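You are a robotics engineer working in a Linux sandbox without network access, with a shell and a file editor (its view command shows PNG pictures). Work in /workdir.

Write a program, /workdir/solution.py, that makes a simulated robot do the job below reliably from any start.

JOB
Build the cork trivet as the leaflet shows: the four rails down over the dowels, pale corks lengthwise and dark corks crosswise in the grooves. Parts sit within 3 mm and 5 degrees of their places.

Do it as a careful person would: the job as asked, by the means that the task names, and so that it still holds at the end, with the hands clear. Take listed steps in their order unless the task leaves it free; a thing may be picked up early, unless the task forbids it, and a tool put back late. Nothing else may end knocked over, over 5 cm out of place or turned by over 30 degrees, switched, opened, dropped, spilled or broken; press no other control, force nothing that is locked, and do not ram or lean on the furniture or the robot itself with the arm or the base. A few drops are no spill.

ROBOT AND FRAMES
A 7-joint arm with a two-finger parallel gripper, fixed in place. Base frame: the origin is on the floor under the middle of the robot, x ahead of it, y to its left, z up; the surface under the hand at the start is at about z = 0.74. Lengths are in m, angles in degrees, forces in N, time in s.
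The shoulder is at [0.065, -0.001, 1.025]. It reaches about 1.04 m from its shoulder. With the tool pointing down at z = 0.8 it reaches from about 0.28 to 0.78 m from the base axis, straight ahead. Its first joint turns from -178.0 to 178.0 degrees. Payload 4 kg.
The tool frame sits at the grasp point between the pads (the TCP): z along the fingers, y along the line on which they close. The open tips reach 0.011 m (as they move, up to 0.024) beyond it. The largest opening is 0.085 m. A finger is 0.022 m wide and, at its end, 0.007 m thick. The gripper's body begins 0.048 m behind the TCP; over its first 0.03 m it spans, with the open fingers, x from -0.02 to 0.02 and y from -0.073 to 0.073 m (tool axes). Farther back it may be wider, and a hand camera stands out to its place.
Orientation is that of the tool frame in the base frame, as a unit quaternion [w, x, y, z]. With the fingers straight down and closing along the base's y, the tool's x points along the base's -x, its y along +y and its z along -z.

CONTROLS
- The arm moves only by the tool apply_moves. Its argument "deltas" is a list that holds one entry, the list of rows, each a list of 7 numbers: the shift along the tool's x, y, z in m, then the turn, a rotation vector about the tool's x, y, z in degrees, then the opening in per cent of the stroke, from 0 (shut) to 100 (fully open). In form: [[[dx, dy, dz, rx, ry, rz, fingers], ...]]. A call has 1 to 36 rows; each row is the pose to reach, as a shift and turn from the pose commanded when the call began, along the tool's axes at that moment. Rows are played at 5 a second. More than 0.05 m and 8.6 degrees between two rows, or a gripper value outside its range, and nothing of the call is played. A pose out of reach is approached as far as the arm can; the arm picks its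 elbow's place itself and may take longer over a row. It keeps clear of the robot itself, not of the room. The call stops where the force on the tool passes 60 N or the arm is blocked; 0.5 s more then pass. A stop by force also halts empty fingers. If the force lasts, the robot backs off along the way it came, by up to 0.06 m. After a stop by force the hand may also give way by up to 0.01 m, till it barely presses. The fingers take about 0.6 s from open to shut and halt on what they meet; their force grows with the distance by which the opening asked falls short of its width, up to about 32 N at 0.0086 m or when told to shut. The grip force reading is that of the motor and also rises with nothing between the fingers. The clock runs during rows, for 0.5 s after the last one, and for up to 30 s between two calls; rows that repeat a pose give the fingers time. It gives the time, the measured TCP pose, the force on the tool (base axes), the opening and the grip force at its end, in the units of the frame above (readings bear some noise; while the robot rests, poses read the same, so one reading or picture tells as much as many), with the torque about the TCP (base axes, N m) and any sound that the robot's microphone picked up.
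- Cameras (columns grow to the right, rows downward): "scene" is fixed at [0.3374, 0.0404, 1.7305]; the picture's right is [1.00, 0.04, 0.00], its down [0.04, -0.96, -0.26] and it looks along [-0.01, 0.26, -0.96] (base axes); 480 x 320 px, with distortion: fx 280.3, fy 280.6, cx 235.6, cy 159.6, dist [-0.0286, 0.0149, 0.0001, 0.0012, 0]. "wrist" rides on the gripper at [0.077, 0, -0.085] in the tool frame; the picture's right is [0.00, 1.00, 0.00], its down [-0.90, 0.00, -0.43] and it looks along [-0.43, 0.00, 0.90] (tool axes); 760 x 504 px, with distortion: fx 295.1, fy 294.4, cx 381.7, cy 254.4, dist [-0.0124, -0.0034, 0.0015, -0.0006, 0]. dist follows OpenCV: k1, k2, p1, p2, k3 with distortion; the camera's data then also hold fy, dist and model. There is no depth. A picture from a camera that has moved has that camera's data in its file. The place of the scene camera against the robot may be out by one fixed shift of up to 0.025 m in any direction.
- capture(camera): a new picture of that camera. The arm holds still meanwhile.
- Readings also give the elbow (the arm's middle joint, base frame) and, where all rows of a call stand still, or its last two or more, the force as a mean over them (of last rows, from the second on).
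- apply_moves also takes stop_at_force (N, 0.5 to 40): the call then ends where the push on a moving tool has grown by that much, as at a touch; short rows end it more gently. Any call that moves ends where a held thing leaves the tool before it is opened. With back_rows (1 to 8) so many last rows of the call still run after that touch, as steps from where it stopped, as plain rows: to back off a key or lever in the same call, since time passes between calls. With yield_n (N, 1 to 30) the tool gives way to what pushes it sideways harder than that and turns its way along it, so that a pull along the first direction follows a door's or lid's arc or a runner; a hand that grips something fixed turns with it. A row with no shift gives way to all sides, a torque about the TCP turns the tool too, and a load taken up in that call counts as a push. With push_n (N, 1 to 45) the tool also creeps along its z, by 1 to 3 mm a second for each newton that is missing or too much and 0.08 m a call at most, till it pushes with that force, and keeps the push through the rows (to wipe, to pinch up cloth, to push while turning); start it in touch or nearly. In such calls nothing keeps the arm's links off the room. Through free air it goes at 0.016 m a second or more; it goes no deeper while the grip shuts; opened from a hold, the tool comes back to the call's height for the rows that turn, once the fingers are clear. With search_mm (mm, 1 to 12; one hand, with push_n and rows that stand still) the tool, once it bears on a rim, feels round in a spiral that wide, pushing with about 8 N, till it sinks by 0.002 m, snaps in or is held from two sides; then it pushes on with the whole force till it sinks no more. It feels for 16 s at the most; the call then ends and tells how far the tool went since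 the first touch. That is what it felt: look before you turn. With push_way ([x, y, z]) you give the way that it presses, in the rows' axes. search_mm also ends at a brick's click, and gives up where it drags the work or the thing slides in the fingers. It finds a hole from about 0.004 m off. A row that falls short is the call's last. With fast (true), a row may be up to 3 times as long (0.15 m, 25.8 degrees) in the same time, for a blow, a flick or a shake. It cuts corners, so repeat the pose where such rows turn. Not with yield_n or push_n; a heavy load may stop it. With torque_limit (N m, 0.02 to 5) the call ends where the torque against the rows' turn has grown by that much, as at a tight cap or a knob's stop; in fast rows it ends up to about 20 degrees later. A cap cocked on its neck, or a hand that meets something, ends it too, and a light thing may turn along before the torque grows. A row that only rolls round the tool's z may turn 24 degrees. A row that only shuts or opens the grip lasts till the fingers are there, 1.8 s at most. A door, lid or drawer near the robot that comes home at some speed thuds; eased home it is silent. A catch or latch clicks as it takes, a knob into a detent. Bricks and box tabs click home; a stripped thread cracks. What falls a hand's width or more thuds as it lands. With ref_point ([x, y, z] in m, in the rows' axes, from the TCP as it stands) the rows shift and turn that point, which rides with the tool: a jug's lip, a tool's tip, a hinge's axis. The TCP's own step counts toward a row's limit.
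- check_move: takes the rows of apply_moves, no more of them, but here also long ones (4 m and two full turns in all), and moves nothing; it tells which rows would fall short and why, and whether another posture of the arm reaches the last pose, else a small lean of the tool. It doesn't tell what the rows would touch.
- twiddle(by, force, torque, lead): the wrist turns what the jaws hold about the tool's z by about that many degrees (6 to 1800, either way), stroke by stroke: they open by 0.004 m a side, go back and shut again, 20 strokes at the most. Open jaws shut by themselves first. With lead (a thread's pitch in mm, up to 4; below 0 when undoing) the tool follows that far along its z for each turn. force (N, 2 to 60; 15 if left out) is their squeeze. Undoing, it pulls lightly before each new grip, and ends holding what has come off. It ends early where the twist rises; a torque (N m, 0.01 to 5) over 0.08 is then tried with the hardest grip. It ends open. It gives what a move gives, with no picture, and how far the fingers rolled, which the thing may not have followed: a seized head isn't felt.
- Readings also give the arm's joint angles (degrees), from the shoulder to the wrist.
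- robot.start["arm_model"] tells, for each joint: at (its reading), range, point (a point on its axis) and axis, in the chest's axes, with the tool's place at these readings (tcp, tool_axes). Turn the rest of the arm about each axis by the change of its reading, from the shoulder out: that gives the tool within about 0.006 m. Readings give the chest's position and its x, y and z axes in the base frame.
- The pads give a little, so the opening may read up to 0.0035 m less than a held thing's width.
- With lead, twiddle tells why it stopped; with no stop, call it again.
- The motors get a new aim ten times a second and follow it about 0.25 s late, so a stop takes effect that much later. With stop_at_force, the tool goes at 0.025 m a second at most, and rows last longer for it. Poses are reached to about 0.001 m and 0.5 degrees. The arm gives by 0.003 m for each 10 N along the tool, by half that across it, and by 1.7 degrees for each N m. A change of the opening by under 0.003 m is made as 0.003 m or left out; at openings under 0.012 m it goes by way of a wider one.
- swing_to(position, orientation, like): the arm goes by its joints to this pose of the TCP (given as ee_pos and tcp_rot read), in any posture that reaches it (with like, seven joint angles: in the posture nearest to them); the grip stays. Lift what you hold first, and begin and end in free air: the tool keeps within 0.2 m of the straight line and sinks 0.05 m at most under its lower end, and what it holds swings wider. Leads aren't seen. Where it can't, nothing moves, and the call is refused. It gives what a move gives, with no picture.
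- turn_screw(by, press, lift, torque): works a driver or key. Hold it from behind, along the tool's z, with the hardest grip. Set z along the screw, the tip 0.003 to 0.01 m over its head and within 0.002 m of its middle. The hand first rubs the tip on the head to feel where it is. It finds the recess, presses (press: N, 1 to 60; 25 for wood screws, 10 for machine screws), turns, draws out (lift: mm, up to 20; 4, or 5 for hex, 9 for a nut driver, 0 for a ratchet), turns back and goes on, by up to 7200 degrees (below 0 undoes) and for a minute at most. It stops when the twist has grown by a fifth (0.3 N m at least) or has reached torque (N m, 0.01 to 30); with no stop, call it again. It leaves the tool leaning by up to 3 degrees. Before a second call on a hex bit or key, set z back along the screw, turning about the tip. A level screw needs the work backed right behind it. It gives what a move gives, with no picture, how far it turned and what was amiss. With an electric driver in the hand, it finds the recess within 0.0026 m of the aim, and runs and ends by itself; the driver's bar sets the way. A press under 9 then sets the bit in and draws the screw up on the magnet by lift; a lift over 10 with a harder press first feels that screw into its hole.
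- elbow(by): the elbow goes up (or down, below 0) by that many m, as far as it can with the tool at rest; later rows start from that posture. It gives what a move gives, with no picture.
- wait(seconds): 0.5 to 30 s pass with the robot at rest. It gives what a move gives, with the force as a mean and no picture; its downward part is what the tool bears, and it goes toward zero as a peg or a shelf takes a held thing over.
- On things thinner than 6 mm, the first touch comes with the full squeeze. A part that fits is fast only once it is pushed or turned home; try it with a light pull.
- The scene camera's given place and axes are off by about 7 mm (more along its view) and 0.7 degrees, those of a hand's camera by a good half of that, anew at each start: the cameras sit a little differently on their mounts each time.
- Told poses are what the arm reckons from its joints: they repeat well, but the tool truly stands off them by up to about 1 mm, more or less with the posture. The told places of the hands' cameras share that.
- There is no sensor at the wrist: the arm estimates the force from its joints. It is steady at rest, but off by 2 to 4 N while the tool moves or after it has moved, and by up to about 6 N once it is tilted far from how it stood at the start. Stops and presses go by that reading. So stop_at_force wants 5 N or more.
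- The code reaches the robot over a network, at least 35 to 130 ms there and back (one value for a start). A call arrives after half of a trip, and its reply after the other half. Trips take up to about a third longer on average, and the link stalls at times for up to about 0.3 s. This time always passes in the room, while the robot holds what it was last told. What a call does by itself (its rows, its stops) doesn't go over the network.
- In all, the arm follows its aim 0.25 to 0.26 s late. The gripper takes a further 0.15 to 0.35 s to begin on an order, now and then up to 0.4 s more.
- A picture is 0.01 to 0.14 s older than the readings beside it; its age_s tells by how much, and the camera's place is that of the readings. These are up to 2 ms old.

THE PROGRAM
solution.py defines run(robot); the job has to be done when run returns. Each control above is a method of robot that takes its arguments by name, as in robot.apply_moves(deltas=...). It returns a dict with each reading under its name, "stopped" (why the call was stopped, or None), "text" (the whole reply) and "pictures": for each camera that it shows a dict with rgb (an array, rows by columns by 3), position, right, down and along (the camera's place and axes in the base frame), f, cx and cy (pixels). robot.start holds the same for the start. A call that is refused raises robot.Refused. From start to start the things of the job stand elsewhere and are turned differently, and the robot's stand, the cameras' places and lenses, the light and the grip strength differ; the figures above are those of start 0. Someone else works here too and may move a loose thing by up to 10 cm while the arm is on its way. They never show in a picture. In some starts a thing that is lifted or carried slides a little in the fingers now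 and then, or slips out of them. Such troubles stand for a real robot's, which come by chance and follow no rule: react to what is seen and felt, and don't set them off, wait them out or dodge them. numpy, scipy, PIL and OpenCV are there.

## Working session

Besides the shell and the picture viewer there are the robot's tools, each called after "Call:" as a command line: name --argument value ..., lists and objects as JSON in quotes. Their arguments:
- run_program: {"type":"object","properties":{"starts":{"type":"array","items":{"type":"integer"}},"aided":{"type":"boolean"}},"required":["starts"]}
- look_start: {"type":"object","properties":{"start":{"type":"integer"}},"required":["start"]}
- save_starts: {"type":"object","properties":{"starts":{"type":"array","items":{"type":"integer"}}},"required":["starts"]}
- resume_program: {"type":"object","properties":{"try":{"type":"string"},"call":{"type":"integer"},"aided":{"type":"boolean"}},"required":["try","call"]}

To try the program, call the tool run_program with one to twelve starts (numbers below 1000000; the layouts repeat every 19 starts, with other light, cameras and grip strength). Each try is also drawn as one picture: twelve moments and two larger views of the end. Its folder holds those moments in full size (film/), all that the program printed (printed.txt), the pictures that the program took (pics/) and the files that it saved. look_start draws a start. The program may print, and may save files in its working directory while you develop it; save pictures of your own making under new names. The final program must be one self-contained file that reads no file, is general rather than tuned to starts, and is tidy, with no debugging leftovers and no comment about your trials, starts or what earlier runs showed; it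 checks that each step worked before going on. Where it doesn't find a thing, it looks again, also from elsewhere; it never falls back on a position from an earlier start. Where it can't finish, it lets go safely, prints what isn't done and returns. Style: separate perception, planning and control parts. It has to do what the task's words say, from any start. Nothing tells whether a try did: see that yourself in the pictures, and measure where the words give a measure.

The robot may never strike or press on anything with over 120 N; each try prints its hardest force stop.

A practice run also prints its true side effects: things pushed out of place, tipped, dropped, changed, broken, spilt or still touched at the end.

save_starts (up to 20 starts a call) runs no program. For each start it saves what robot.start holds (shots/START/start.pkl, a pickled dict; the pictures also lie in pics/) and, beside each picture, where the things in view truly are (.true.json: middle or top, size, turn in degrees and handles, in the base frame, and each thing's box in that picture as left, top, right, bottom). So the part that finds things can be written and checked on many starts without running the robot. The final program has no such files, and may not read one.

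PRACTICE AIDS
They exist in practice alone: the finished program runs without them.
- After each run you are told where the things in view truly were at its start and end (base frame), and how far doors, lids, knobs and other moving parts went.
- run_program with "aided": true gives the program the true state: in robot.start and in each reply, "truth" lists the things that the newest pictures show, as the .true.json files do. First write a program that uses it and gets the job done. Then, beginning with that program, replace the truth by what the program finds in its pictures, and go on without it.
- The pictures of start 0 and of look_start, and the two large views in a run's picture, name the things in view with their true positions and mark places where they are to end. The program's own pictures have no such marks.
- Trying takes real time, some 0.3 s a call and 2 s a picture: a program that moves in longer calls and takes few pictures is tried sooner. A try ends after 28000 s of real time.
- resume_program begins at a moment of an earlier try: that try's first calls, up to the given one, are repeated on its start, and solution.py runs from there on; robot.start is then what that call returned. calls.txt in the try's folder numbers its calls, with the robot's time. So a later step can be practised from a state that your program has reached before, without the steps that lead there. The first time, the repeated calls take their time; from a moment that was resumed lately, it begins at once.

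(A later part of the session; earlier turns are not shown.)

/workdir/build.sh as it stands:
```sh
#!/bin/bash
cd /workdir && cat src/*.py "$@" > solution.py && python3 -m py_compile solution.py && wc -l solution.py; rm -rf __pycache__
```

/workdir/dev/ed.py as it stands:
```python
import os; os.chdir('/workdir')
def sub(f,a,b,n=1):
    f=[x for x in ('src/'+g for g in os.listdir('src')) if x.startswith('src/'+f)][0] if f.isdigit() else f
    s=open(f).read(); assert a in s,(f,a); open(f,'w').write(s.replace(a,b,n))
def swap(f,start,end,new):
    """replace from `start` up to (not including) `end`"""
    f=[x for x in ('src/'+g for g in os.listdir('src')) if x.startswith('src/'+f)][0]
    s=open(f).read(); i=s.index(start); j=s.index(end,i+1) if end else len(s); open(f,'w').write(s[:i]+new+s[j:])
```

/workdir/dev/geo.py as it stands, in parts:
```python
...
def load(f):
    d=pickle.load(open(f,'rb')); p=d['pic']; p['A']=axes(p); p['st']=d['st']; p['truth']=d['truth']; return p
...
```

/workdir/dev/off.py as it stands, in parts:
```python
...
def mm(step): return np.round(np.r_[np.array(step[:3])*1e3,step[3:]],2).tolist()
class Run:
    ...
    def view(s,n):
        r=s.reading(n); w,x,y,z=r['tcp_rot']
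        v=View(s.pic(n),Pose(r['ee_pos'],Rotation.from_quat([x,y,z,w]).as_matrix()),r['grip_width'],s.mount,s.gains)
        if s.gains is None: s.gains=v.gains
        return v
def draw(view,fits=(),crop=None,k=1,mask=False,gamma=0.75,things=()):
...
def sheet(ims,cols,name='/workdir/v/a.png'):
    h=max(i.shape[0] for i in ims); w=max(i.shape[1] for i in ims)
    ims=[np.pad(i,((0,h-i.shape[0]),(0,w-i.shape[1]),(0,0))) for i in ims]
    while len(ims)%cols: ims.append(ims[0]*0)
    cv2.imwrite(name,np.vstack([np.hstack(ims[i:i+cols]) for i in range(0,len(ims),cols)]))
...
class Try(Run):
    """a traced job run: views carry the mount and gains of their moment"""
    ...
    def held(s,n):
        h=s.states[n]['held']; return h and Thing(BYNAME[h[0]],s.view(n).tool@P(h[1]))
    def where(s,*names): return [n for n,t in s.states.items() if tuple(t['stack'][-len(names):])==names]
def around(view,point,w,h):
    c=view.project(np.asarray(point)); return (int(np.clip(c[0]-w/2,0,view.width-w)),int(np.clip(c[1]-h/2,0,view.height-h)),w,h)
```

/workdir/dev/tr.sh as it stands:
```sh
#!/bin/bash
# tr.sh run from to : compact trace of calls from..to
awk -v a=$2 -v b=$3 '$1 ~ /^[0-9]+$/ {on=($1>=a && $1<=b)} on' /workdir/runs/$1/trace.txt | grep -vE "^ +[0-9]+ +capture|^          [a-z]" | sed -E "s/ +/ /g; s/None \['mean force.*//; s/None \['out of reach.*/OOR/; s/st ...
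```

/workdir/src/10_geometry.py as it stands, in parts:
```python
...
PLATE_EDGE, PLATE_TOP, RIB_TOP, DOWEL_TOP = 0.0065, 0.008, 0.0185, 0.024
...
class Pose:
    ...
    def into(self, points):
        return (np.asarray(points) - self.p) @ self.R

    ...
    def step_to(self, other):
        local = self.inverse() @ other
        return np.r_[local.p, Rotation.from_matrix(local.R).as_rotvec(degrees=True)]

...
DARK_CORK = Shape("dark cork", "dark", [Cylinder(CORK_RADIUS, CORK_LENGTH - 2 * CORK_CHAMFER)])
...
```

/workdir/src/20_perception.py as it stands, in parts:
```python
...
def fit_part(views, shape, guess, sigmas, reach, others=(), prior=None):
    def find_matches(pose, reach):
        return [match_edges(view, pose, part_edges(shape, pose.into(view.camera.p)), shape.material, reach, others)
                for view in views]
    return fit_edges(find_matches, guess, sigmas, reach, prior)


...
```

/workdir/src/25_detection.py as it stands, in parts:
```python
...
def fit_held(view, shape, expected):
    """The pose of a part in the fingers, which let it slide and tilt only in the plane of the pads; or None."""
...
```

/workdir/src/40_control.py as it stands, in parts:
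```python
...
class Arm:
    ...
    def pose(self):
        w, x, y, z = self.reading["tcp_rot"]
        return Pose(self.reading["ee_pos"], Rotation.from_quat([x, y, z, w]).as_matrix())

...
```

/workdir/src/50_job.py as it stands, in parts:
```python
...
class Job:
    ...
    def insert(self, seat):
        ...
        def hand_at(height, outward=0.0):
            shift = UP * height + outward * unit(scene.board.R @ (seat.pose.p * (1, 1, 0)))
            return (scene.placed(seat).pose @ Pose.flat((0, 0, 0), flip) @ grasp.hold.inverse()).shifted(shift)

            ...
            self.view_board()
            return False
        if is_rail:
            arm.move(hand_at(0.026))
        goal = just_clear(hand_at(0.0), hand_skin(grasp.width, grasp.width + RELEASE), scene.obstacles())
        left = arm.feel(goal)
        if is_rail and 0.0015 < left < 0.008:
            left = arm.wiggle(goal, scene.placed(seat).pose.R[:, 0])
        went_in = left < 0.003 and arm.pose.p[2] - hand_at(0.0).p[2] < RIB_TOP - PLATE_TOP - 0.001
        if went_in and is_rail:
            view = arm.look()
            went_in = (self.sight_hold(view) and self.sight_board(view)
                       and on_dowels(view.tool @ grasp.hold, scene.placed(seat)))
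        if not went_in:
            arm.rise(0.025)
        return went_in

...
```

Call:
resume_program --try "032_start165" --call 334 --aided true

```text
start 165: the program ran to its end; ended at 688 s after 66 calls; force stops 0; side effects: none; picture: runs/036_start165/film.png
truly, at the start (base frame, m): trivet board middle [0.496, -0.037, 0.752], turned -94.0 degrees; pale trivet cork middle [0.454, 0.385, 0.756], turned -20.0 degrees; pale trivet cork middle [0.508, 0.368, 0.756], turned -17.0 degrees; pale trivet cork middle [0.563, 0.351, 0.756], turned -14.0 degrees; pale trivet cork middle [0.429, 0.304, 0.756], turned -20.0 degrees; pale trivet cork middle [0.483, 0.287, 0.756], turned -17.0 degrees; pale trivet cork middle [0.537, 0.269, 0.756], turned -14.0 degrees; dark trivet cork middle [0.555, -0.271, 0.756], turned 72.0 degrees; dark trivet cork middle [0.541, -0.327, 0.756], turned 75.0 degrees; dark trivet cork middle [0.526, -0.382, 0.756], turned 78.0 degrees; dark trivet cork middle [0.637, -0.293, 0.756], turned 72.0 degrees; dark trivet cork middle [0.623, -0.348, 0.756], turned 75.0 degrees; dark trivet cork middle [0.609, -0.403, 0.756], turned 78.0 degrees; long frame rail middle [0.297, 0.157, 0.748], turned -94.0 degrees; long frame rail middle [0.338, -0.102, 0.748], turned -78.0 degrees; short frame rail middle [0.549, 0.139, 0.748], turned 155.0 degrees
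truly, at the end (base frame, m): trivet board middle [0.479, 0.019, 0.752], turned -94.0 degrees; pale trivet cork middle [0.468, 0.076, 0.76], turned -4.0 degrees; pale trivet cork middle [0.441, 0.077, 0.76], turned -4.0 degrees; pale trivet cork middle [0.492, 0.018, 0.76], turned -4.0 degrees; pale trivet cork middle [0.52, 0.016, 0.76], turned -4.0 degrees; pale trivet cork middle [0.461, -0.035, 0.76], turned -4.0 degrees; pale trivet cork middle [0.434, -0.033, 0.76], turned -4.0 degrees; dark trivet cork middle [0.512, 0.086, 0.76], turned -94.0 degrees; dark trivet cork middle [0.51, 0.058, 0.76], turned -94.0 degrees; dark trivet cork middle [0.45, 0.007, 0.76], turned -94.0 degrees; dark trivet cork middle [0.452, 0.034, 0.76], turned 86.0 degrees; dark trivet cork middle [0.504, -0.025, 0.76], turned -94.0 degrees; dark trivet cork middle [0.503, -0.053, 0.76], turned 86.0 degrees; long frame rail middle [0.414, 0.023, 0.756], turned -94.0 degrees; long frame rail middle [0.544, 0.015, 0.756], turned 86.0 degrees; short frame rail middle [0.473, -0.075, 0.756], turned 176.0 degrees
The trivet is built.
```

```bash
cd /workdir && ./build.sh && python3 - <<'E'
import ast,collections,builtins,re
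s=open('solution.py').read(); t=ast.parse(s)
used=collections.Counter()
for n in ast.walk(t):
    if isinstance(n,ast.Name) and isinstance(n.ctx,ast.Load): used[n.id]+=1
    if isinstance(n,ast.Attribute) and isinstance(n.ctx,ast.Load): used[n.attr]+=1
defs=set()
for n in ast.walk(t):
    if isinstance(n,(ast.FunctionDef,ast.ClassDef)): defs.add(n.name)
    if isinstance(n,ast.Name) and isinstance(n.ctx,ast.Store): defs.add(n.id)
    if isinstance(n,ast.Attribute) and isinstance(n.ctx,ast.Store): defs.add(n.attr)
    if isinstance(n,ast.arg): defs.add(n.arg)
    if isinstance(n,ast.alias): defs.add(n.asname or n.name)
    if isinstance(n,ast.ExceptHandler) and n.name: defs.add(n.name)
print('unused',sorted(d for d in defs if not used[d] and not d.startswith('_')))
print('undefined',sorted({n.id for n in ast.walk(t) if isinstance(n,ast.Name) and n.id not in defs and not hasattr(builtins,n.id)}))
print('longest line',max(map(len,s.split('\n'))))
E
grep -nE "truth|open\(|pickle|trace|sleep|TODO|debug|imwrite|imread" solution.py; grep -n "print(" solution.py; sha1sum solution.py
```

```text
1785 solution.py
unused []
undefined []
longest line 125
1433:                print(f"Trouble: {trouble}.")
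1463:        print("The trivet is built." if self.is_done() else f"Not done: {', '.join(left) or 'the last check'}.")
bbc1be26fb562f9b3709eb627b704046550adfc7  solution.py
```

Call:
run_program --starts '[1007,1008,1009,1010,1011]'

```text
start 1007: the program ran to its end; ended at 570 s after 344 calls; force stops 0; side effects: none; picture: runs/037_start1007/film.png
truly, at the start (base frame, m): trivet board middle [0.347, 0.417, 0.752], turned -45.0 degrees; pale trivet cork middle [-0.012, 0.553, 0.756], turned 60.0 degrees; pale trivet cork middle [0.014, 0.604, 0.756], turned 63.0 degrees; pale trivet cork middle [0.04, 0.655, 0.756], turned 66.0 degrees; pale trivet cork middle [0.064, 0.514, 0.756], turned 60.0 degrees; pale trivet cork middle [0.09, 0.565, 0.756], turned 63.0 degrees; pale trivet cork middle [0.115, 0.616, 0.756], turned 66.0 degrees; dark trivet cork middle [0.42, 0.136, 0.756], turned 148.0 degrees; dark trivet cork middle [0.469, 0.109, 0.756], turned 151.0 degrees; dark trivet cork middle [0.519, 0.081, 0.756], turned 154.0 degrees; dark trivet cork middle [0.461, 0.211, 0.756], turned 148.0 degrees; dark trivet cork middle [0.511, 0.183, 0.756], turned 151.0 degrees; dark trivet cork middle [0.56, 0.155, 0.756], turned 154.0 degrees; long frame rail middle [0.231, 0.279, 0.748], turned -33.0 degrees; long frame rail middle [0.256, 0.355, 0.748], turned -42.0 degrees; short frame rail middle [0.307, 0.585, 0.748], turned 62.0 degrees
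truly, at the end (base frame, m): trivet board middle [0.345, 0.416, 0.752], turned -45.0 degrees; pale trivet cork middle [0.277, 0.426, 0.76], turned 45.0 degrees; pale trivet cork middle [0.296, 0.446, 0.76], turned 45.0 degrees; pale trivet cork middle [0.355, 0.426, 0.76], turned 45.0 degrees; pale trivet cork middle [0.375, 0.367, 0.76], turned 45.0 degrees; pale trivet cork middle [0.355, 0.348, 0.76], turned 45.0 degrees; pale trivet cork middle [0.374, 0.445, 0.76], turned 45.0 degrees; dark trivet cork middle [0.315, 0.407, 0.76], turned -45.0 degrees; dark trivet cork middle [0.335, 0.388, 0.76], turned -45.0 degrees; dark trivet cork middle [0.415, 0.388, 0.76], turned -45.0 degrees; dark trivet cork middle [0.316, 0.486, 0.76], turned -45.0 degrees; dark trivet cork middle [0.336, 0.466, 0.76], turned -45.0 degrees; dark trivet cork middle [0.394, 0.407, 0.76], turned -45.0 degrees; long frame rail middle [0.299, 0.369, 0.756], turned -45.0 degrees; long frame rail middle [0.392, 0.463, 0.756], turned -45.0 degrees; short frame rail middle [0.412, 0.35, 0.756], turned 45.0 degrees
Trouble: the fingers did not close on the long rail as planned.
The trivet is built.

start 1008: the program ran to its end; ended at 625 s after 358 calls; force stops 0; side effects: none; picture: runs/037_start1008/film.png
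truly, at the start (base frame, m): trivet board middle [0.341, 0.436, 0.752], turned -35.0 degrees; pale trivet cork middle [0.094, 0.651, 0.756], turned 68.0 degrees; pale trivet cork middle [0.112, 0.705, 0.756], turned 71.0 degrees; pale trivet cork middle [0.131, 0.759, 0.756], turned 74.0 degrees; pale trivet cork middle [0.174, 0.624, 0.756], turned 68.0 degrees; pale trivet cork middle [0.193, 0.678, 0.756], turned 71.0 degrees; pale trivet cork middle [0.211, 0.732, 0.756], turned 74.0 degrees; dark trivet cork middle [0.573, 0.262, 0.756], turned 140.0 degrees; dark trivet cork middle [0.619, 0.227, 0.756], turned 143.0 degrees; dark trivet cork middle [0.664, 0.192, 0.756], turned 146.0 degrees; dark trivet cork middle [0.625, 0.329, 0.756], turned 140.0 degrees; dark trivet cork middle [0.67, 0.295, 0.756], turned 143.0 degrees; dark trivet cork middle [0.716, 0.26, 0.756], turned 146.0 degrees; long frame rail middle [0.232, 0.334, 0.748], turned -49.0 degrees; long frame rail middle [0.482, 0.345, 0.748], turned 60.0 degrees; short frame rail middle [0.412, 0.626, 0.748], turned -34.0 degrees
truly, at the end (base frame, m): trivet board middle [0.341, 0.435, 0.752], turned -35.0 degrees; pale trivet cork middle [0.348, 0.447, 0.76], turned 55.0 degrees; pale trivet cork middle [0.365, 0.47, 0.76], turned -125.0 degrees; pale trivet cork middle [0.287, 0.456, 0.76], turned -125.0 degrees; pale trivet cork middle [0.362, 0.369, 0.76], turned 55.0 degrees; pale trivet cork middle [0.377, 0.392, 0.76], turned 55.0 degrees; pale trivet cork middle [0.271, 0.434, 0.76], turned -125.0 degrees; dark trivet cork middle [0.3, 0.499, 0.76], turned -35.0 degrees; dark trivet cork middle [0.313, 0.421, 0.76], turned -35.0 degrees; dark trivet cork middle [0.392, 0.435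, 0.76], turned 145.0 degrees; dark trivet cork middle [0.323, 0.482, 0.76], turned -35.0 degrees; dark trivet cork middle [0.337, 0.404, 0.76], turned 145.0 degrees; dark trivet cork middle [0.414, 0.418, 0.76], turned 145.0 degrees; long frame rail middle [0.378, 0.489, 0.756], turned -35.0 degrees; long frame rail middle [0.303, 0.382, 0.756], turned 144.0 degrees; short frame rail middle [0.264, 0.489, 0.756], turned -125.0 degrees
Trouble: the short rail is not felt in its seat.
The trivet is built.

start 1009: the program ran to its end; ended at 628 s after 366 calls; force stops 0; side effects: none; picture: runs/037_start1009/film.png
truly, at the start (base frame, m): trivet board middle [0.424, -0.135, 0.752], turned -81.0 degrees; pale trivet cork middle [0.373, 0.208, 0.756], turned 7.0 degrees; pale trivet cork middle [0.429, 0.218, 0.756], turned 10.0 degrees; pale trivet cork middle [0.486, 0.228, 0.756], turned 13.0 degrees; pale trivet cork middle [0.388, 0.125, 0.756], turned 7.0 degrees; pale trivet cork middle [0.444, 0.134, 0.756], turned 10.0 degrees; pale trivet cork middle [0.5, 0.144, 0.756], turned 13.0 degrees; dark trivet cork middle [0.373, -0.445, 0.756], turned 97.0 degrees; dark trivet cork middle [0.382, -0.501, 0.756], turned 100.0 degrees; dark trivet cork middle [0.392, -0.557, 0.756], turned 103.0 degrees; dark trivet cork middle [0.456, -0.431, 0.756], turned 97.0 degrees; dark trivet cork middle [0.466, -0.487, 0.756], turned 100.0 degrees; dark trivet cork middle [0.476, -0.543, 0.756], turned 103.0 degrees; long frame rail middle [0.278, -0.245, 0.748], turned 76.0 degrees; long frame rail middle [0.244, 0.038, 0.748], turned 103.0 degrees; short frame rail middle [0.462, 0.002, 0.748], turned -1.0 degrees
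truly, at the end (base frame, m): trivet board middle [0.424, -0.137, 0.752], turned -82.0 degrees; pale trivet cork middle [0.375, -0.088, 0.76], turned 8.0 degrees; pale trivet cork middle [0.465, -0.131, 0.76], turned 8.0 degrees; pale trivet cork middle [0.402, -0.085, 0.76], turned 8.0 degrees; pale trivet cork middle [0.391, -0.198, 0.76], turned 8.0 degrees; pale trivet cork middle [0.418, -0.194, 0.76], turned 8.0 degrees; pale trivet cork middle [0.438, -0.135, 0.76], turned 8.0 degrees; dark trivet cork middle [0.446, -0.091, 0.76], turned 98.0 degrees; dark trivet cork middle [0.395, -0.127, 0.76], turned 98.0 degrees; dark trivet cork middle [0.458, -0.174, 0.76], turned 98.0 degrees; dark trivet cork middle [0.442, -0.064, 0.76], turned 98.0 degrees; dark trivet cork middle [0.399, -0.155, 0.76], turned 98.0 degrees; dark trivet cork middle [0.462, -0.202, 0.76], turned 98.0 degrees; long frame rail middle [0.49, -0.127, 0.756], turned 98.0 degrees; long frame rail middle [0.359, -0.146, 0.756], turned 98.0 degrees; short frame rail middle [0.438, -0.229, 0.756], turned 8.0 degrees
Trouble: the dark cork does not go into its seat.
The trivet is built.

start 1010: the program ran to its end; ended at 601 s after 350 calls; force stops 0; side effects: none; picture: runs/037_start1010/film.png
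truly, at the start (base frame, m): trivet board middle [0.431, -0.015, 0.752], turned -97.0 degrees; pale trivet cork middle [0.368, 0.338, 0.756], turned -6.0 degrees; pale trivet cork middle [0.425, 0.335, 0.756], turned -3.0 degrees; pale trivet cork middle [0.482, 0.332, 0.756], turned 0.0 degrees; pale trivet cork middle [0.364, 0.253, 0.756], turned -6.0 degrees; pale trivet cork middle [0.421, 0.25, 0.756], turned -3.0 degrees; pale trivet cork middle [0.478, 0.247, 0.756], turned 0.0 degrees; dark trivet cork middle [0.373, -0.269, 0.756], turned 60.0 degrees; dark trivet cork middle [0.347, -0.319, 0.756], turned 63.0 degrees; dark trivet cork middle [0.321, -0.37, 0.756], turned 66.0 degrees; dark trivet cork middle [0.449, -0.308, 0.756], turned 60.0 degrees; dark trivet cork middle [0.423, -0.358, 0.756], turned 63.0 degrees; dark trivet cork middle [0.397, -0.409, 0.756], turned 66.0 degrees; long frame rail middle [0.243, -0.006, 0.748], turned -80.0 degrees; long frame rail middle [0.305, 0.013, 0.748], turned -84.0 degrees; short frame rail middle [0.441, 0.135, 0.748], turned 6.0 degrees
truly, at the end (base frame, m): trivet board middle [0.43, -0.015, 0.752], turned -97.0 degrees; pale trivet cork middle [0.395, 0.046, 0.76], turned -7.0 degrees; pale trivet cork middle [0.423, 0.043, 0.76], turned -7.0 degrees; pale trivet cork middle [0.443, -0.015, 0.76], turned -7.0 degrees; pale trivet cork middle [0.471, -0.019, 0.76], turned -7.0 degrees; pale trivet cork middle [0.41, -0.067, 0.76], turned -7.0 degrees; pale trivet cork middle [0.382, -0.064, 0.76], turned -7.0 degrees; dark trivet cork middle [0.466, 0.051, 0.76], turned -97.0 degrees; dark trivet cork middle [0.405, 0.002, 0.76], turned -97.0 degrees; dark trivet cork middle [0.454, -0.059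, 0.76], turned 83.0 degrees; dark trivet cork middle [0.463, 0.023, 0.76], turned -97.0 degrees; dark trivet cork middle [0.401, -0.026, 0.76], turned 83.0 degrees; dark trivet cork middle [0.45, -0.087, 0.76], turned 83.0 degrees; long frame rail middle [0.495, -0.023, 0.756], turned 83.0 degrees; long frame rail middle [0.364, -0.007, 0.756], turned 83.0 degrees; short frame rail middle [0.419, -0.108, 0.756], turned -6.0 degrees
Trouble: no long rail is in sight.
The trivet is built.

start 1011: the program ran to its end; ended at 550 s after 320 calls; force stops 0; side effects: none; picture: runs/037_start1011/film.png
truly, at the start (base frame, m): trivet board middle [0.372, 0.356, 0.752], turned 38.0 degrees; pale trivet cork middle [0.084, 0.561, 0.756], turned 36.0 degrees; pale trivet cork middle [0.128, 0.597, 0.756], turned 39.0 degrees; pale trivet cork middle [0.173, 0.633, 0.756], turned 42.0 degrees; pale trivet cork middle [0.137, 0.495, 0.756], turned 36.0 degrees; pale trivet cork middle [0.181, 0.531, 0.756], turned 39.0 degrees; pale trivet cork middle [0.226, 0.566, 0.756], turned 42.0 degrees; dark trivet cork middle [0.503, 0.047, 0.756], turned 130.0 degrees; dark trivet cork middle [0.542, 0.005, 0.756], turned 133.0 degrees; dark trivet cork middle [0.581, -0.037, 0.756], turned 136.0 degrees; dark trivet cork middle [0.566, 0.105, 0.756], turned 130.0 degrees; dark trivet cork middle [0.604, 0.063, 0.756], turned 133.0 degrees; dark trivet cork middle [0.643, 0.021, 0.756], turned 136.0 degrees; long frame rail middle [0.251, 0.281, 0.748], turned -49.0 degrees; long frame rail middle [0.607, 0.275, 0.748], turned 101.0 degrees; short frame rail middle [0.306, 0.497, 0.748], turned 39.0 degrees
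truly, at the end (base frame, m): trivet board middle [0.372, 0.358, 0.752], turned 38.0 degrees; pale trivet cork middle [0.347, 0.391, 0.76], turned 128.0 degrees; pale trivet cork middle [0.364, 0.369, 0.76], turned 127.0 degrees; pale trivet cork middle [0.337, 0.313, 0.76], turned 128.0 degrees; pale trivet cork middle [0.425, 0.381, 0.76], turned 128.0 degrees; pale trivet cork middle [0.441, 0.359, 0.76], turned 128.0 degrees; pale trivet cork middle [0.354, 0.291, 0.76], turned 128.0 degrees; dark trivet cork middle [0.388, 0.405, 0.76], turned -142.0 degrees; dark trivet cork middle [0.321, 0.354, 0.76], turned -142.0 degrees; dark trivet cork middle [0.399, 0.345, 0.76], turned 38.0 degrees; dark trivet cork middle [0.41, 0.422, 0.76], turned -142.0 degrees; dark trivet cork middle [0.3, 0.337, 0.76], turned 38.0 degrees; dark trivet cork middle [0.378, 0.328, 0.76], turned -142.0 degrees; long frame rail middle [0.412, 0.306, 0.756], turned -142.0 degrees; long frame rail middle [0.332, 0.41, 0.756], turned 38.0 degrees; short frame rail middle [0.298, 0.3, 0.756], turned 128.0 degrees
The trivet is built.
```

```bash
cd /workdir && ls runs/037_start1009 runs/037_start1009/film; head -c 600 runs/037_start1009/calls.txt; cat > dev/ends.py <<'E'
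import sys,glob,os,cv2,numpy as np
ims=[]
for d in sys.argv[1:]:
    fs=sorted(glob.glob(d+'/pics/*wrist.png'),key=lambda f:int(os.path.basename(f).split('_')[0]))
    im=cv2.imread(fs[-1])[10:330,170:590]; im=np.clip((im/np.percentile(im,99.5))**.75*255,0,255).astype(np.uint8)
    cv2.putText(im,d.split('start')[-1],(4,18),0,.6,(255,255,255),2); ims.append(im)
while len(ims)%3: ims.append(ims[0]*0)
cv2.imwrite('/workdir/v/a.png',np.vstack([np.hstack(ims[i:i+3]) for i in range(0,len(ims),3)]))
E
python3 dev/ends.py runs/037_start*
```

```text
runs/037_start1009:
calls.txt
film
film.png
pics
printed.txt
solution.py

runs/037_start1009/film:
00_0s.png
01_31s.png
02_58s.png
03_99s.png
04_127s.png
05_161s.png
06_205s.png
07_256s.png
08_320s.png
09_421s.png
10_524s.png
11_628s.png
1 1.6 s apply_moves
2 13.5 s swing_to
3 14.3 s apply_moves
4 14.4 s capture
5 16.7 s apply_moves
6 16.8 s capture
7 19.1 s apply_moves
8 19.2 s capture
9 21.6 s apply_moves
10 21.7 s capture
11 24.0 s apply_moves
12 24.1 s capture
13 26.5 s apply_moves
14 26.6 s capture
15 29.0 s apply_moves
16 29.1 s capture
17 31.4 s apply_moves
18 31.5 s capture
19 40.1 s apply_moves
20 40.2 s capture
21 43.5 s elbow
22 45.8 s apply_moves
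23 45.9 s capture
24 48.4 s apply_moves
25 48.5 s capture
26 50.9 s apply_moves
27 51.0 s capture
28 53.8 s apply_moves
29 53.9 s capture
30 55.5 s elbow
31 58.1 s apply_m
```

View /workdir/v/a.png

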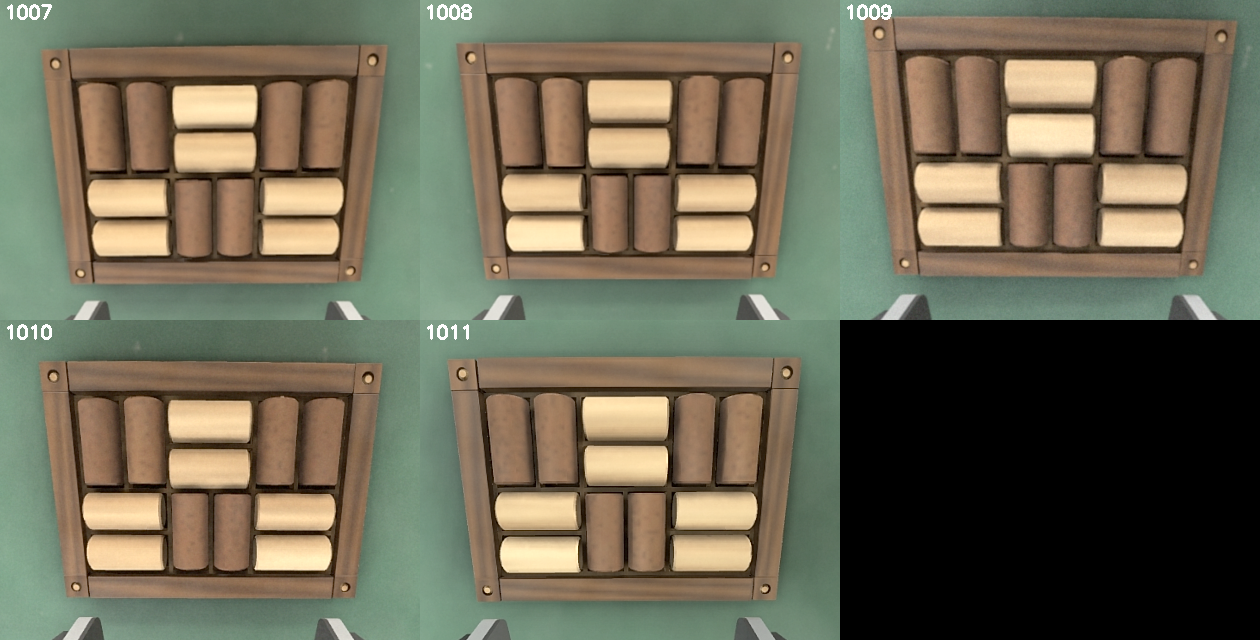

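```bash
cd /workdir && cp solution.py dev/final_v1.py && ./build.sh dev/hooks.py
```

```text
1858 solution.py
```

Call:
run_program --starts '[1008,1009]' --aided true

```text
start 1008: the program ran to its end; ended at 612 s after 367 calls; force stops 0; side effects: none; picture: runs/038_start1008/film.png
truly, at the start (base frame, m): trivet board middle [0.341, 0.436, 0.752], turned -35.0 degrees; pale trivet cork middle [0.094, 0.651, 0.756], turned 68.0 degrees; pale trivet cork middle [0.112, 0.705, 0.756], turned 71.0 degrees; pale trivet cork middle [0.131, 0.759, 0.756], turned 74.0 degrees; pale trivet cork middle [0.174, 0.624, 0.756], turned 68.0 degrees; pale trivet cork middle [0.193, 0.678, 0.756], turned 71.0 degrees; pale trivet cork middle [0.211, 0.732, 0.756], turned 74.0 degrees; dark trivet cork middle [0.573, 0.262, 0.756], turned 140.0 degrees; dark trivet cork middle [0.619, 0.227, 0.756], turned 143.0 degrees; dark trivet cork middle [0.664, 0.192, 0.756], turned 146.0 degrees; dark trivet cork middle [0.625, 0.329, 0.756], turned 140.0 degrees; dark trivet cork middle [0.67, 0.295, 0.756], turned 143.0 degrees; dark trivet cork middle [0.716, 0.26, 0.756], turned 146.0 degrees; long frame rail middle [0.232, 0.334, 0.748], turned -49.0 degrees; long frame rail middle [0.482, 0.345, 0.748], turned 60.0 degrees; short frame rail middle [0.412, 0.626, 0.748], turned -34.0 degrees
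truly, at the end (base frame, m): trivet board middle [0.341, 0.436, 0.752], turned -35.0 degrees; pale trivet cork middle [0.364, 0.47, 0.76], turned 55.0 degrees; pale trivet cork middle [0.272, 0.433, 0.76], turned -125.0 degrees; pale trivet cork middle [0.287, 0.455, 0.76], turned -125.0 degrees; pale trivet cork middle [0.363, 0.37, 0.76], turned 55.0 degrees; pale trivet cork middle [0.378, 0.392, 0.76], turned 55.0 degrees; pale trivet cork middle [0.349, 0.448, 0.76], turned -125.0 degrees; dark trivet cork middle [0.3, 0.498, 0.76], turned -35.0 degrees; dark trivet cork middle [0.314, 0.421, 0.76], turned -35.0 degrees; dark trivet cork middle [0.392, 0.435, 0.76], turned 145.0 degrees; dark trivet cork middle [0.323, 0.482, 0.76], turned -35.0 degrees; dark trivet cork middle [0.336, 0.405, 0.76], turned -35.0 degrees; dark trivet cork middle [0.414, 0.419, 0.76], turned 145.0 degrees; long frame rail middle [0.378, 0.49, 0.756], turned -35.0 degrees; long frame rail middle [0.303, 0.382, 0.756], turned 145.0 degrees; short frame rail middle [0.264, 0.49, 0.756], turned -125.0 degrees
Trouble: the dark cork does not go into its seat.
The trivet is built.

start 1009: the program ran to its end; ended at 704 s after 410 calls; force stops 0; side effects: none; picture: runs/038_start1009/film.png
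truly, at the start (base frame, m): trivet board middle [0.424, -0.135, 0.752], turned -81.0 degrees; pale trivet cork middle [0.373, 0.208, 0.756], turned 7.0 degrees; pale trivet cork middle [0.429, 0.218, 0.756], turned 10.0 degrees; pale trivet cork middle [0.486, 0.228, 0.756], turned 13.0 degrees; pale trivet cork middle [0.388, 0.125, 0.756], turned 7.0 degrees; pale trivet cork middle [0.444, 0.134, 0.756], turned 10.0 degrees; pale trivet cork middle [0.5, 0.144, 0.756], turned 13.0 degrees; dark trivet cork middle [0.373, -0.445, 0.756], turned 97.0 degrees; dark trivet cork middle [0.382, -0.501, 0.756], turned 100.0 degrees; dark trivet cork middle [0.392, -0.557, 0.756], turned 103.0 degrees; dark trivet cork middle [0.456, -0.431, 0.756], turned 97.0 degrees; dark trivet cork middle [0.466, -0.487, 0.756], turned 100.0 degrees; dark trivet cork middle [0.476, -0.543, 0.756], turned 103.0 degrees; long frame rail middle [0.278, -0.245, 0.748], turned 76.0 degrees; long frame rail middle [0.244, 0.038, 0.748], turned 103.0 degrees; short frame rail middle [0.462, 0.002, 0.748], turned -1.0 degrees
truly, at the end (base frame, m): trivet board middle [0.424, -0.136, 0.752], turned -81.0 degrees; pale trivet cork middle [0.465, -0.129, 0.76], turned 9.0 degrees; pale trivet cork middle [0.374, -0.088, 0.76], turned 9.0 degrees; pale trivet cork middle [0.401, -0.084, 0.76], turned 9.0 degrees; pale trivet cork middle [0.391, -0.197, 0.76], turned 9.0 degrees; pale trivet cork middle [0.42, -0.193, 0.76], turned 9.0 degrees; pale trivet cork middle [0.438, -0.134, 0.76], turned 9.0 degrees; dark trivet cork middle [0.44, -0.063, 0.76], turned 99.0 degrees; dark trivet cork middle [0.393, -0.128, 0.76], turned 99.0 degrees; dark trivet cork middle [0.458, -0.173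, 0.76], turned -81.0 degrees; dark trivet cork middle [0.444, -0.09, 0.76], turned 99.0 degrees; dark trivet cork middle [0.398, -0.154, 0.76], turned 99.0 degrees; dark trivet cork middle [0.462, -0.2, 0.76], turned 99.0 degrees; long frame rail middle [0.489, -0.126, 0.756], turned 99.0 degrees; long frame rail middle [0.359, -0.147, 0.756], turned 99.0 degrees; short frame rail middle [0.439, -0.228, 0.756], turned 9.0 degrees
Trouble: the short rail slipped out of the fingers.
Trouble: the dark cork does not go into its seat.
The trivet is built.
```

```bash
cd /workdir && for r in 038_start1008 038_start1009; do n=$(grep 'does not go' runs/$r/trace.txt | head -1 | awk '{print $1}'); echo == $r $n; dev/tr.sh $r $((n-19)) $n | grep -E "fit_held|feel left|fit_part|mv" | sed -E 's/ j \[[^]]*\]//' | cut -c1-100; done
```

```text
== 038_start1008 328
 309 mv 4 t=517 [0.7058,0.2649,0.8055] g 0.0644 F [0.1,0.1,0.6]
 310 mv 8 t=520 [0.7105,0.262,0.7756] g 0.0644 F [0.1,-0.8,1.4]
 310 feel left -0.0007 
 311 mv 1 t=521 [0.7105,0.2618,0.7753] g 0.0488 F [0.2,-0.8,1.3] 
 312 mv 3 t=522 [0.7102,0.2617,0.8056] g 0.0488 F [0.1,-0.6,-1.4]
 313 mv 21 t=527 [0.4132,0.4195,0.8102] g 0.0488 F [0.2,-0.3,0.7]
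 314 fit_part dark cork 0.96/0.00 [-0.0,-1.29,2.77,0.0,-0.01,-0.05] 
 314 fit_held ('dark cork',[-0.0,-1.29,2.77,0.0,-0.01,-0.05]) 
 315 mv 5 t=529 [0.4116,0.419,0.7907] g 0.0488 F [0.5,0.0,0.3]
 315 feel left -0.0004 
 316 mv 3 t=530 [0.4129,0.4199,0.8157] g 0.0488 F [0.0,-1.3,-1.7]
 317 mv 3 t=532 [0.411,0.4188,0.8083] g 0.0488 F [0.5,-0.8,0.7]
 318 fit_part dark cork 0.98/0.00 [-0.0,-0.46,0.64,-0.0,-0.02,-0.02] 
 318 fit_held ('dark cork',[-0.0,-0.46,0.64,-0.0,-0.02,-0.02]) 
 319 mv 5 t=533 [0.4126,0.4195,0.7907] g 0.0488 F [-0.1,0.5,0.9]
 319 feel left -0.0003 
 320 mv 3 t=535 [0.4124,0.4198,0.8165] g 0.0488 F [-0.1,-0.5,-2.5]
 321 mv 3 t=536 [0.4109,0.4192,0.8071] g 0.0488 F [-0.3,0.7,0.2]
 322 fit_part dark cork 0.96/0.00 [-0.0,-1.78,2.62,0.0,-0.04,-0.03] 
 322 fit_held ('dark cork',[-0.0,-1.78,2.62,0.0,-0.04,-0.03]) 
 323 mv 4 t=538 [0.4114,0.4212,0.7909] g 0.0488 F [-0.4,0.1,-0.7]
 323 feel left 0.0000 
 324 mv 3 t=539 [0.4115,0.4213,0.8162] g 0.0488 F [-0.5,0.4,-3.2]
 325 mv 2 t=540 [0.4106,0.4201,0.8051] g 0.0488 F [0.3,-0.8,-0.7]
 326 fit_part dark cork 0.96/0.00 [0.0,-1.45,2.55,0.0,0.06,-0.07] 
 326 fit_held ('dark cork',[0.0,-1.45,2.55,0.0,0.06,-0.07]) 
 327 mv 4 t=541 [0.4092,0.4214,0.7907] g 0.0488 F [0.2,-0.4,0.4]
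 327 feel left -0.0001 
 328 mv 3 t=542 [0.4092,0.4214,0.816] g 0.0488 F [1.0,-0.4,-2.6]
== 038_start1009 340
 321 mv 3 t=549 [0.4667,-0.4874,0.8083] g 0.0641 F [0.4,0.5,0.3]
 322 mv 8 t=551 [0.466,-0.487,0.7783] g 0.0641 F [1.0,-0.6,0.1]
 322 feel left -0.0003 
 323 mv 1 t=553 [0.4661,-0.4871,0.7787] g 0.0487 F [1.0,-0.6,0.3] 
 324 mv 3 t=555 [0.4661,-0.4869,0.8079] g 0.0487 F [1.1,0.4,-1.4]
 325 mv 21 t=561 [0.3998,-0.1555,0.8123] g 0.0487 F [1.3,0.0,-0.4]
 326 fit_part dark cork 0.75/0.00 [0.0,-1.29,2.86,-0.0,0.03,-0.02] 
 326 fit_held ('dark cork',[0.0,-1.29,2.86,-0.0,0.03,-0.02]) 
 327 mv 6 t=563 [0.3972,-0.1533,0.7914] g 0.0487 F [0.2,-0.5,-0.8]
 327 feel left 0.0003 
 328 mv 3 t=565 [0.3965,-0.1528,0.8156] g 0.0487 F [1.4,0.5,-1.3]
 329 mv 3 t=566 [0.3979,-0.1537,0.8087] g 0.0487 F [1.6,-0.9,-0.6]
 330 fit_part dark cork 0.70/0.00 [0.0,-1.95,3.86,-0.0,0.11,-0.09] 
 330 fit_part dark cork 0.72/0.00 [0.0,-1.91,3.82,-0.0,0.11,-0.07] 
 330 fit_held ('dark cork',None) 
 331 mv 5 t=568 [0.3986,-0.1525,0.7906] g 0.0487 F [1.2,-1.0,0.6]
 331 feel left -0.0005 
 332 mv 3 t=569 [0.3987,-0.1529,0.8157] g 0.0487 F [-0.5,-1.0,-1.5]
 333 mv 3 t=571 [0.3979,-0.1531,0.8086] g 0.0487 F [0.4,0.5,-1.0]
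 334 fit_part dark cork 0.72/0.00 [0.0,-2.27,3.61,-0.0,0.06,-0.05] 
 334 fit_part dark cork 0.72/0.00 [0.0,-2.27,3.61,0.0,0.06,-0.05] 
 334 fit_held ('dark cork',None) 
 335 mv 5 t=573 [0.3981,-0.1531,0.7902] g 0.0487 F [1.9,0.1,-0.2]
 335 feel left -0.0009 
 336 mv 3 t=574 [0.3988,-0.1533,0.8161] g 0.0487 F [0.1,-0.4,-1.4]
 337 mv 3 t=576 [0.3984,-0.1532,0.8072] g 0.0487 F [0.0,0.0,-0.4]
 338 fit_part dark cork 0.72/0.00 [0.0,-3.39,5.69,-0.0,0.06,-0.0] 
 338 fit_part dark cork 0.56/0.00 [0.0,1.32,0.65,0.0,0.1,-0.12] 
 338 fit_held ('dark cork',None) 
 339 mv 4 t=578 [0.3984,-0.1534,0.7915] g 0.0487 F [0.9,-0.6,0.2]
 339 feel left 0.0004 
 340 mv 3 t=579 [0.3989,-0.1528,0.8168] g 0.0487 F [2.0,0.1,-2.1]
```

```bash
cd /workdir && cat > dev/heldcork.py <<'E'
exec(open('/workdir/dev/off.py').read())
ims=[]
for d,n in (('038_start1008',314),('038_start1009',326)):
    T=Try(d); v=T.view(n); h=T.held(n)
    fit=fit_part([v],h.shape,h.pose,[0.0003,0.004,0.002,1e-3,.5,.5],.003)
    t=min((t for t in T.log[n][2]['truth'] if 'cork' in t['name']),key=lambda t:np.linalg.norm(h.pose.p-t['centre']))
    print(d,'fit',mm(h.pose.step_to(fit.pose)),'truth',(h.pose.into(t['centre'])*1e3).round(1))
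    ims.append(draw(v,[fit],around(v,h.pose.p,200,130),3,things=[h]))
sheet(ims,2)
E
python3 dev/heldcork.py
```

```text
038_start1008 fit [-0.0, -1.29, 2.77, 0.0, -0.01, -0.05] truth [ 0.9 -0.3  2.7]
038_start1009 fit [0.0, -1.29, 2.86, -0.0, 0.03, -0.02] truth [-0.8  0.5  0.6]
```

View /workdir/v/a.png

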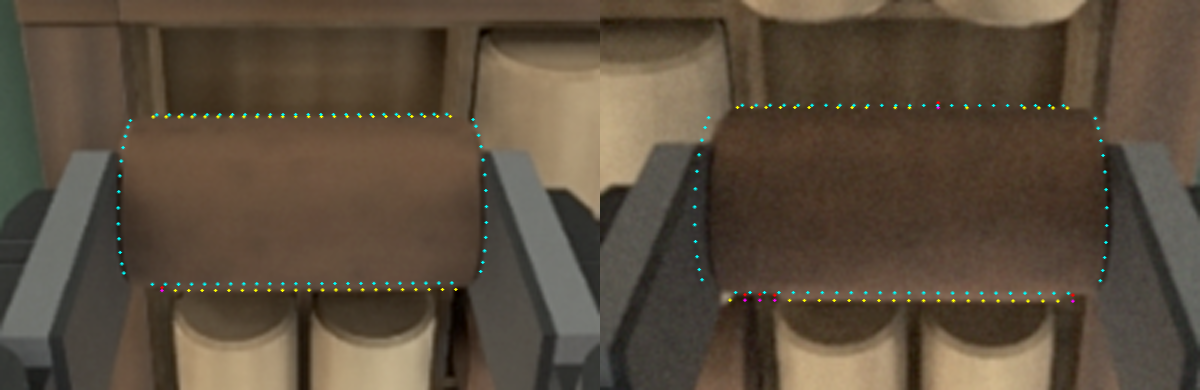

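```bash
cd /workdir && python3 - <<'E'
exec(open('dev/ed.py').read())
sub('50','''        went_in = left < 0.003 and arm.pose.p[2] - hand_at(0.0).p[2] < RIB_TOP - PLATE_TOP - 0.001
''','''        shallow = goal.p[2] - hand_at(0.0).p[2] > 0.0065       # then a cork that meets a rib falls only just short
        went_in = left < (0.0015 if shallow else 0.003)
''')
E
cat > dev/heldstats.py <<'E'
exec(open('/workdir/dev/off.py').read())
rows=[]
for d in sorted(glob.glob('/workdir/runs/03[0-38]*')):
    if not os.path.exists(d+'/states.pkl'): continue
    T=Try(d)
    for n in T.where('insert'):
        if not T.states[n]['held'] or 'cork' not in T.states[n]['held'][0]: continue
        v=T.view(n); h=T.held(n)
        t=min((t for t in T.log[n][2].get('truth',[]) if 'cork' in t['name']),key=lambda t:np.linalg.norm(h.pose.p-t['centre']),default=None)
        if t is None or np.linalg.norm(h.pose.p-t['centre'])>.02: continue
        tr=h.pose.into(t['centre'])*1e3; p=fit_held(v,h.shape,h.pose)
        f=np.array(mm(h.pose.step_to(p))[:3]) if p else np.full(3,np.nan)
        rows.append((os.path.basename(d),n,h.shape is DARK_CORK,*tr,*f))
A=np.array([r[2:] for r in rows],float); q=[0,5,50,95,100]
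for dark in(0,1):
    B=A[A[:,0]==dark]; ok=~np.isnan(B[:,4]); print('dark',dark,len(B),'unseen',(~ok).sum())
    for k,nm in enumerate('xyz'): print(' ',nm,'true-expected',np.percentile(B[:,1+k],q).round(1),' fit-true',np.percentile((B[:,4+k]-B[:,1+k])[ok],q).round(1))
for r in rows:
    if r[0]=='038_start1008' and 310<r[1]<330: print(r[1],np.round(r[3:],1))
E
python3 dev/heldstats.py
```

```text
dark 0 111 unseen 13
  x true-expected [-1.2 -0.6 -0.1  0.7  1.8]  fit-true [-0.9 -0.6  0.1  0.6  1.2]
  y true-expected [-1.1 -0.6  1.   2.4  2.7]  fit-true [-3.  -1.9 -0.5  0.7  1.1]
  z true-expected [-5.4 -3.1 -1.5  0.3  0.9]  fit-true [-1.8 -1.3  0.3  2.4  3.9]
dark 1 117 unseen 13
  x true-expected [-1.3 -0.8 -0.1  0.7  0.9]  fit-true [-0.9 -0.7  0.1  0.8  1.3]
  y true-expected [-1.6 -1.1  0.2  1.7  2.4]  fit-true [-3.8 -1.7  0.   1.   1.5]
  z true-expected [-3.2 -2.   0.2  1.9  2.7]  fit-true [-2.7 -2.  -0.8  2.1  5.8]
314 [ 0.9 -0.3  2.7 -0.  -1.3  2.8]
318 [ 0.8  0.6 -0.2 -0.  -0.5  0.6]
322 [ 0.5  0.8 -0.6 -0.  -1.8  2.6]
326 [ 0.7  2.4 -3.2  0.  -1.4  2.6]
```

```bash
cd /workdir && ./build.sh && python3 - <<'E'
import glob,os,json,cv2,numpy as np
d='runs/037_start1008'
fs=sorted(glob.glob(d+'/pics/*wrist.json'),key=lambda f:int(os.path.basename(f).split('_')[0]))
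z=[json.load(open(f))['position'][2] for f in fs]
hi=[i for i,h in enumerate(z) if h>1.05 and i>12]; print(hi,[os.path.basename(fs[i]) for i in hi[:1]])
pick=[hi[0]-2,hi[0]-1,hi[-1]+1,hi[-1]+2,hi[-1]+3,hi[-1]+4]
ims=[]
for i in pick:
    im=cv2.imread(fs[i][:-5]+'.png')[40:400,170:590]; im=np.clip((im/np.percentile(im,99.5))**.75*255,0,255).astype(np.uint8)
    cv2.putText(im,os.path.basename(fs[i])[:3],(4,18),0,.6,(255,255,255),2); ims.append(im)
cv2.imwrite('v/a.png',np.vstack([np.hstack(ims[:3]),np.hstack(ims[3:])]))
E
```

```text
1786 solution.py
[34, 35, 36, 37, 38, 39, 40] ['139_wrist.json']
```

View /workdir/v/a.png

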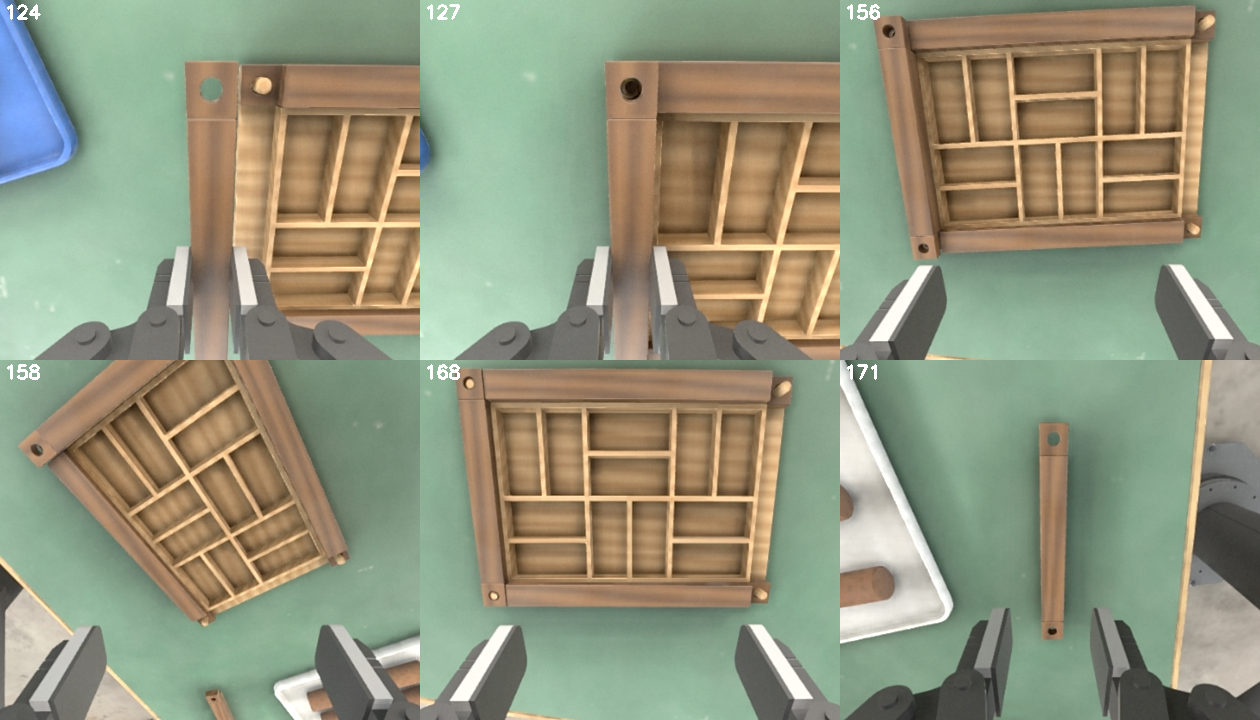

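```bash
cd /workdir && cp solution.py dev/final_v2.py && sha1sum solution.py && grep -cE "truth|pickle|open\(" solution.py; tail -4 solution.py
```

```text
6341e099b095648308d30b01560901cb73ee8449  solution.py
0


def run(robot):
    Job(robot).run()
```

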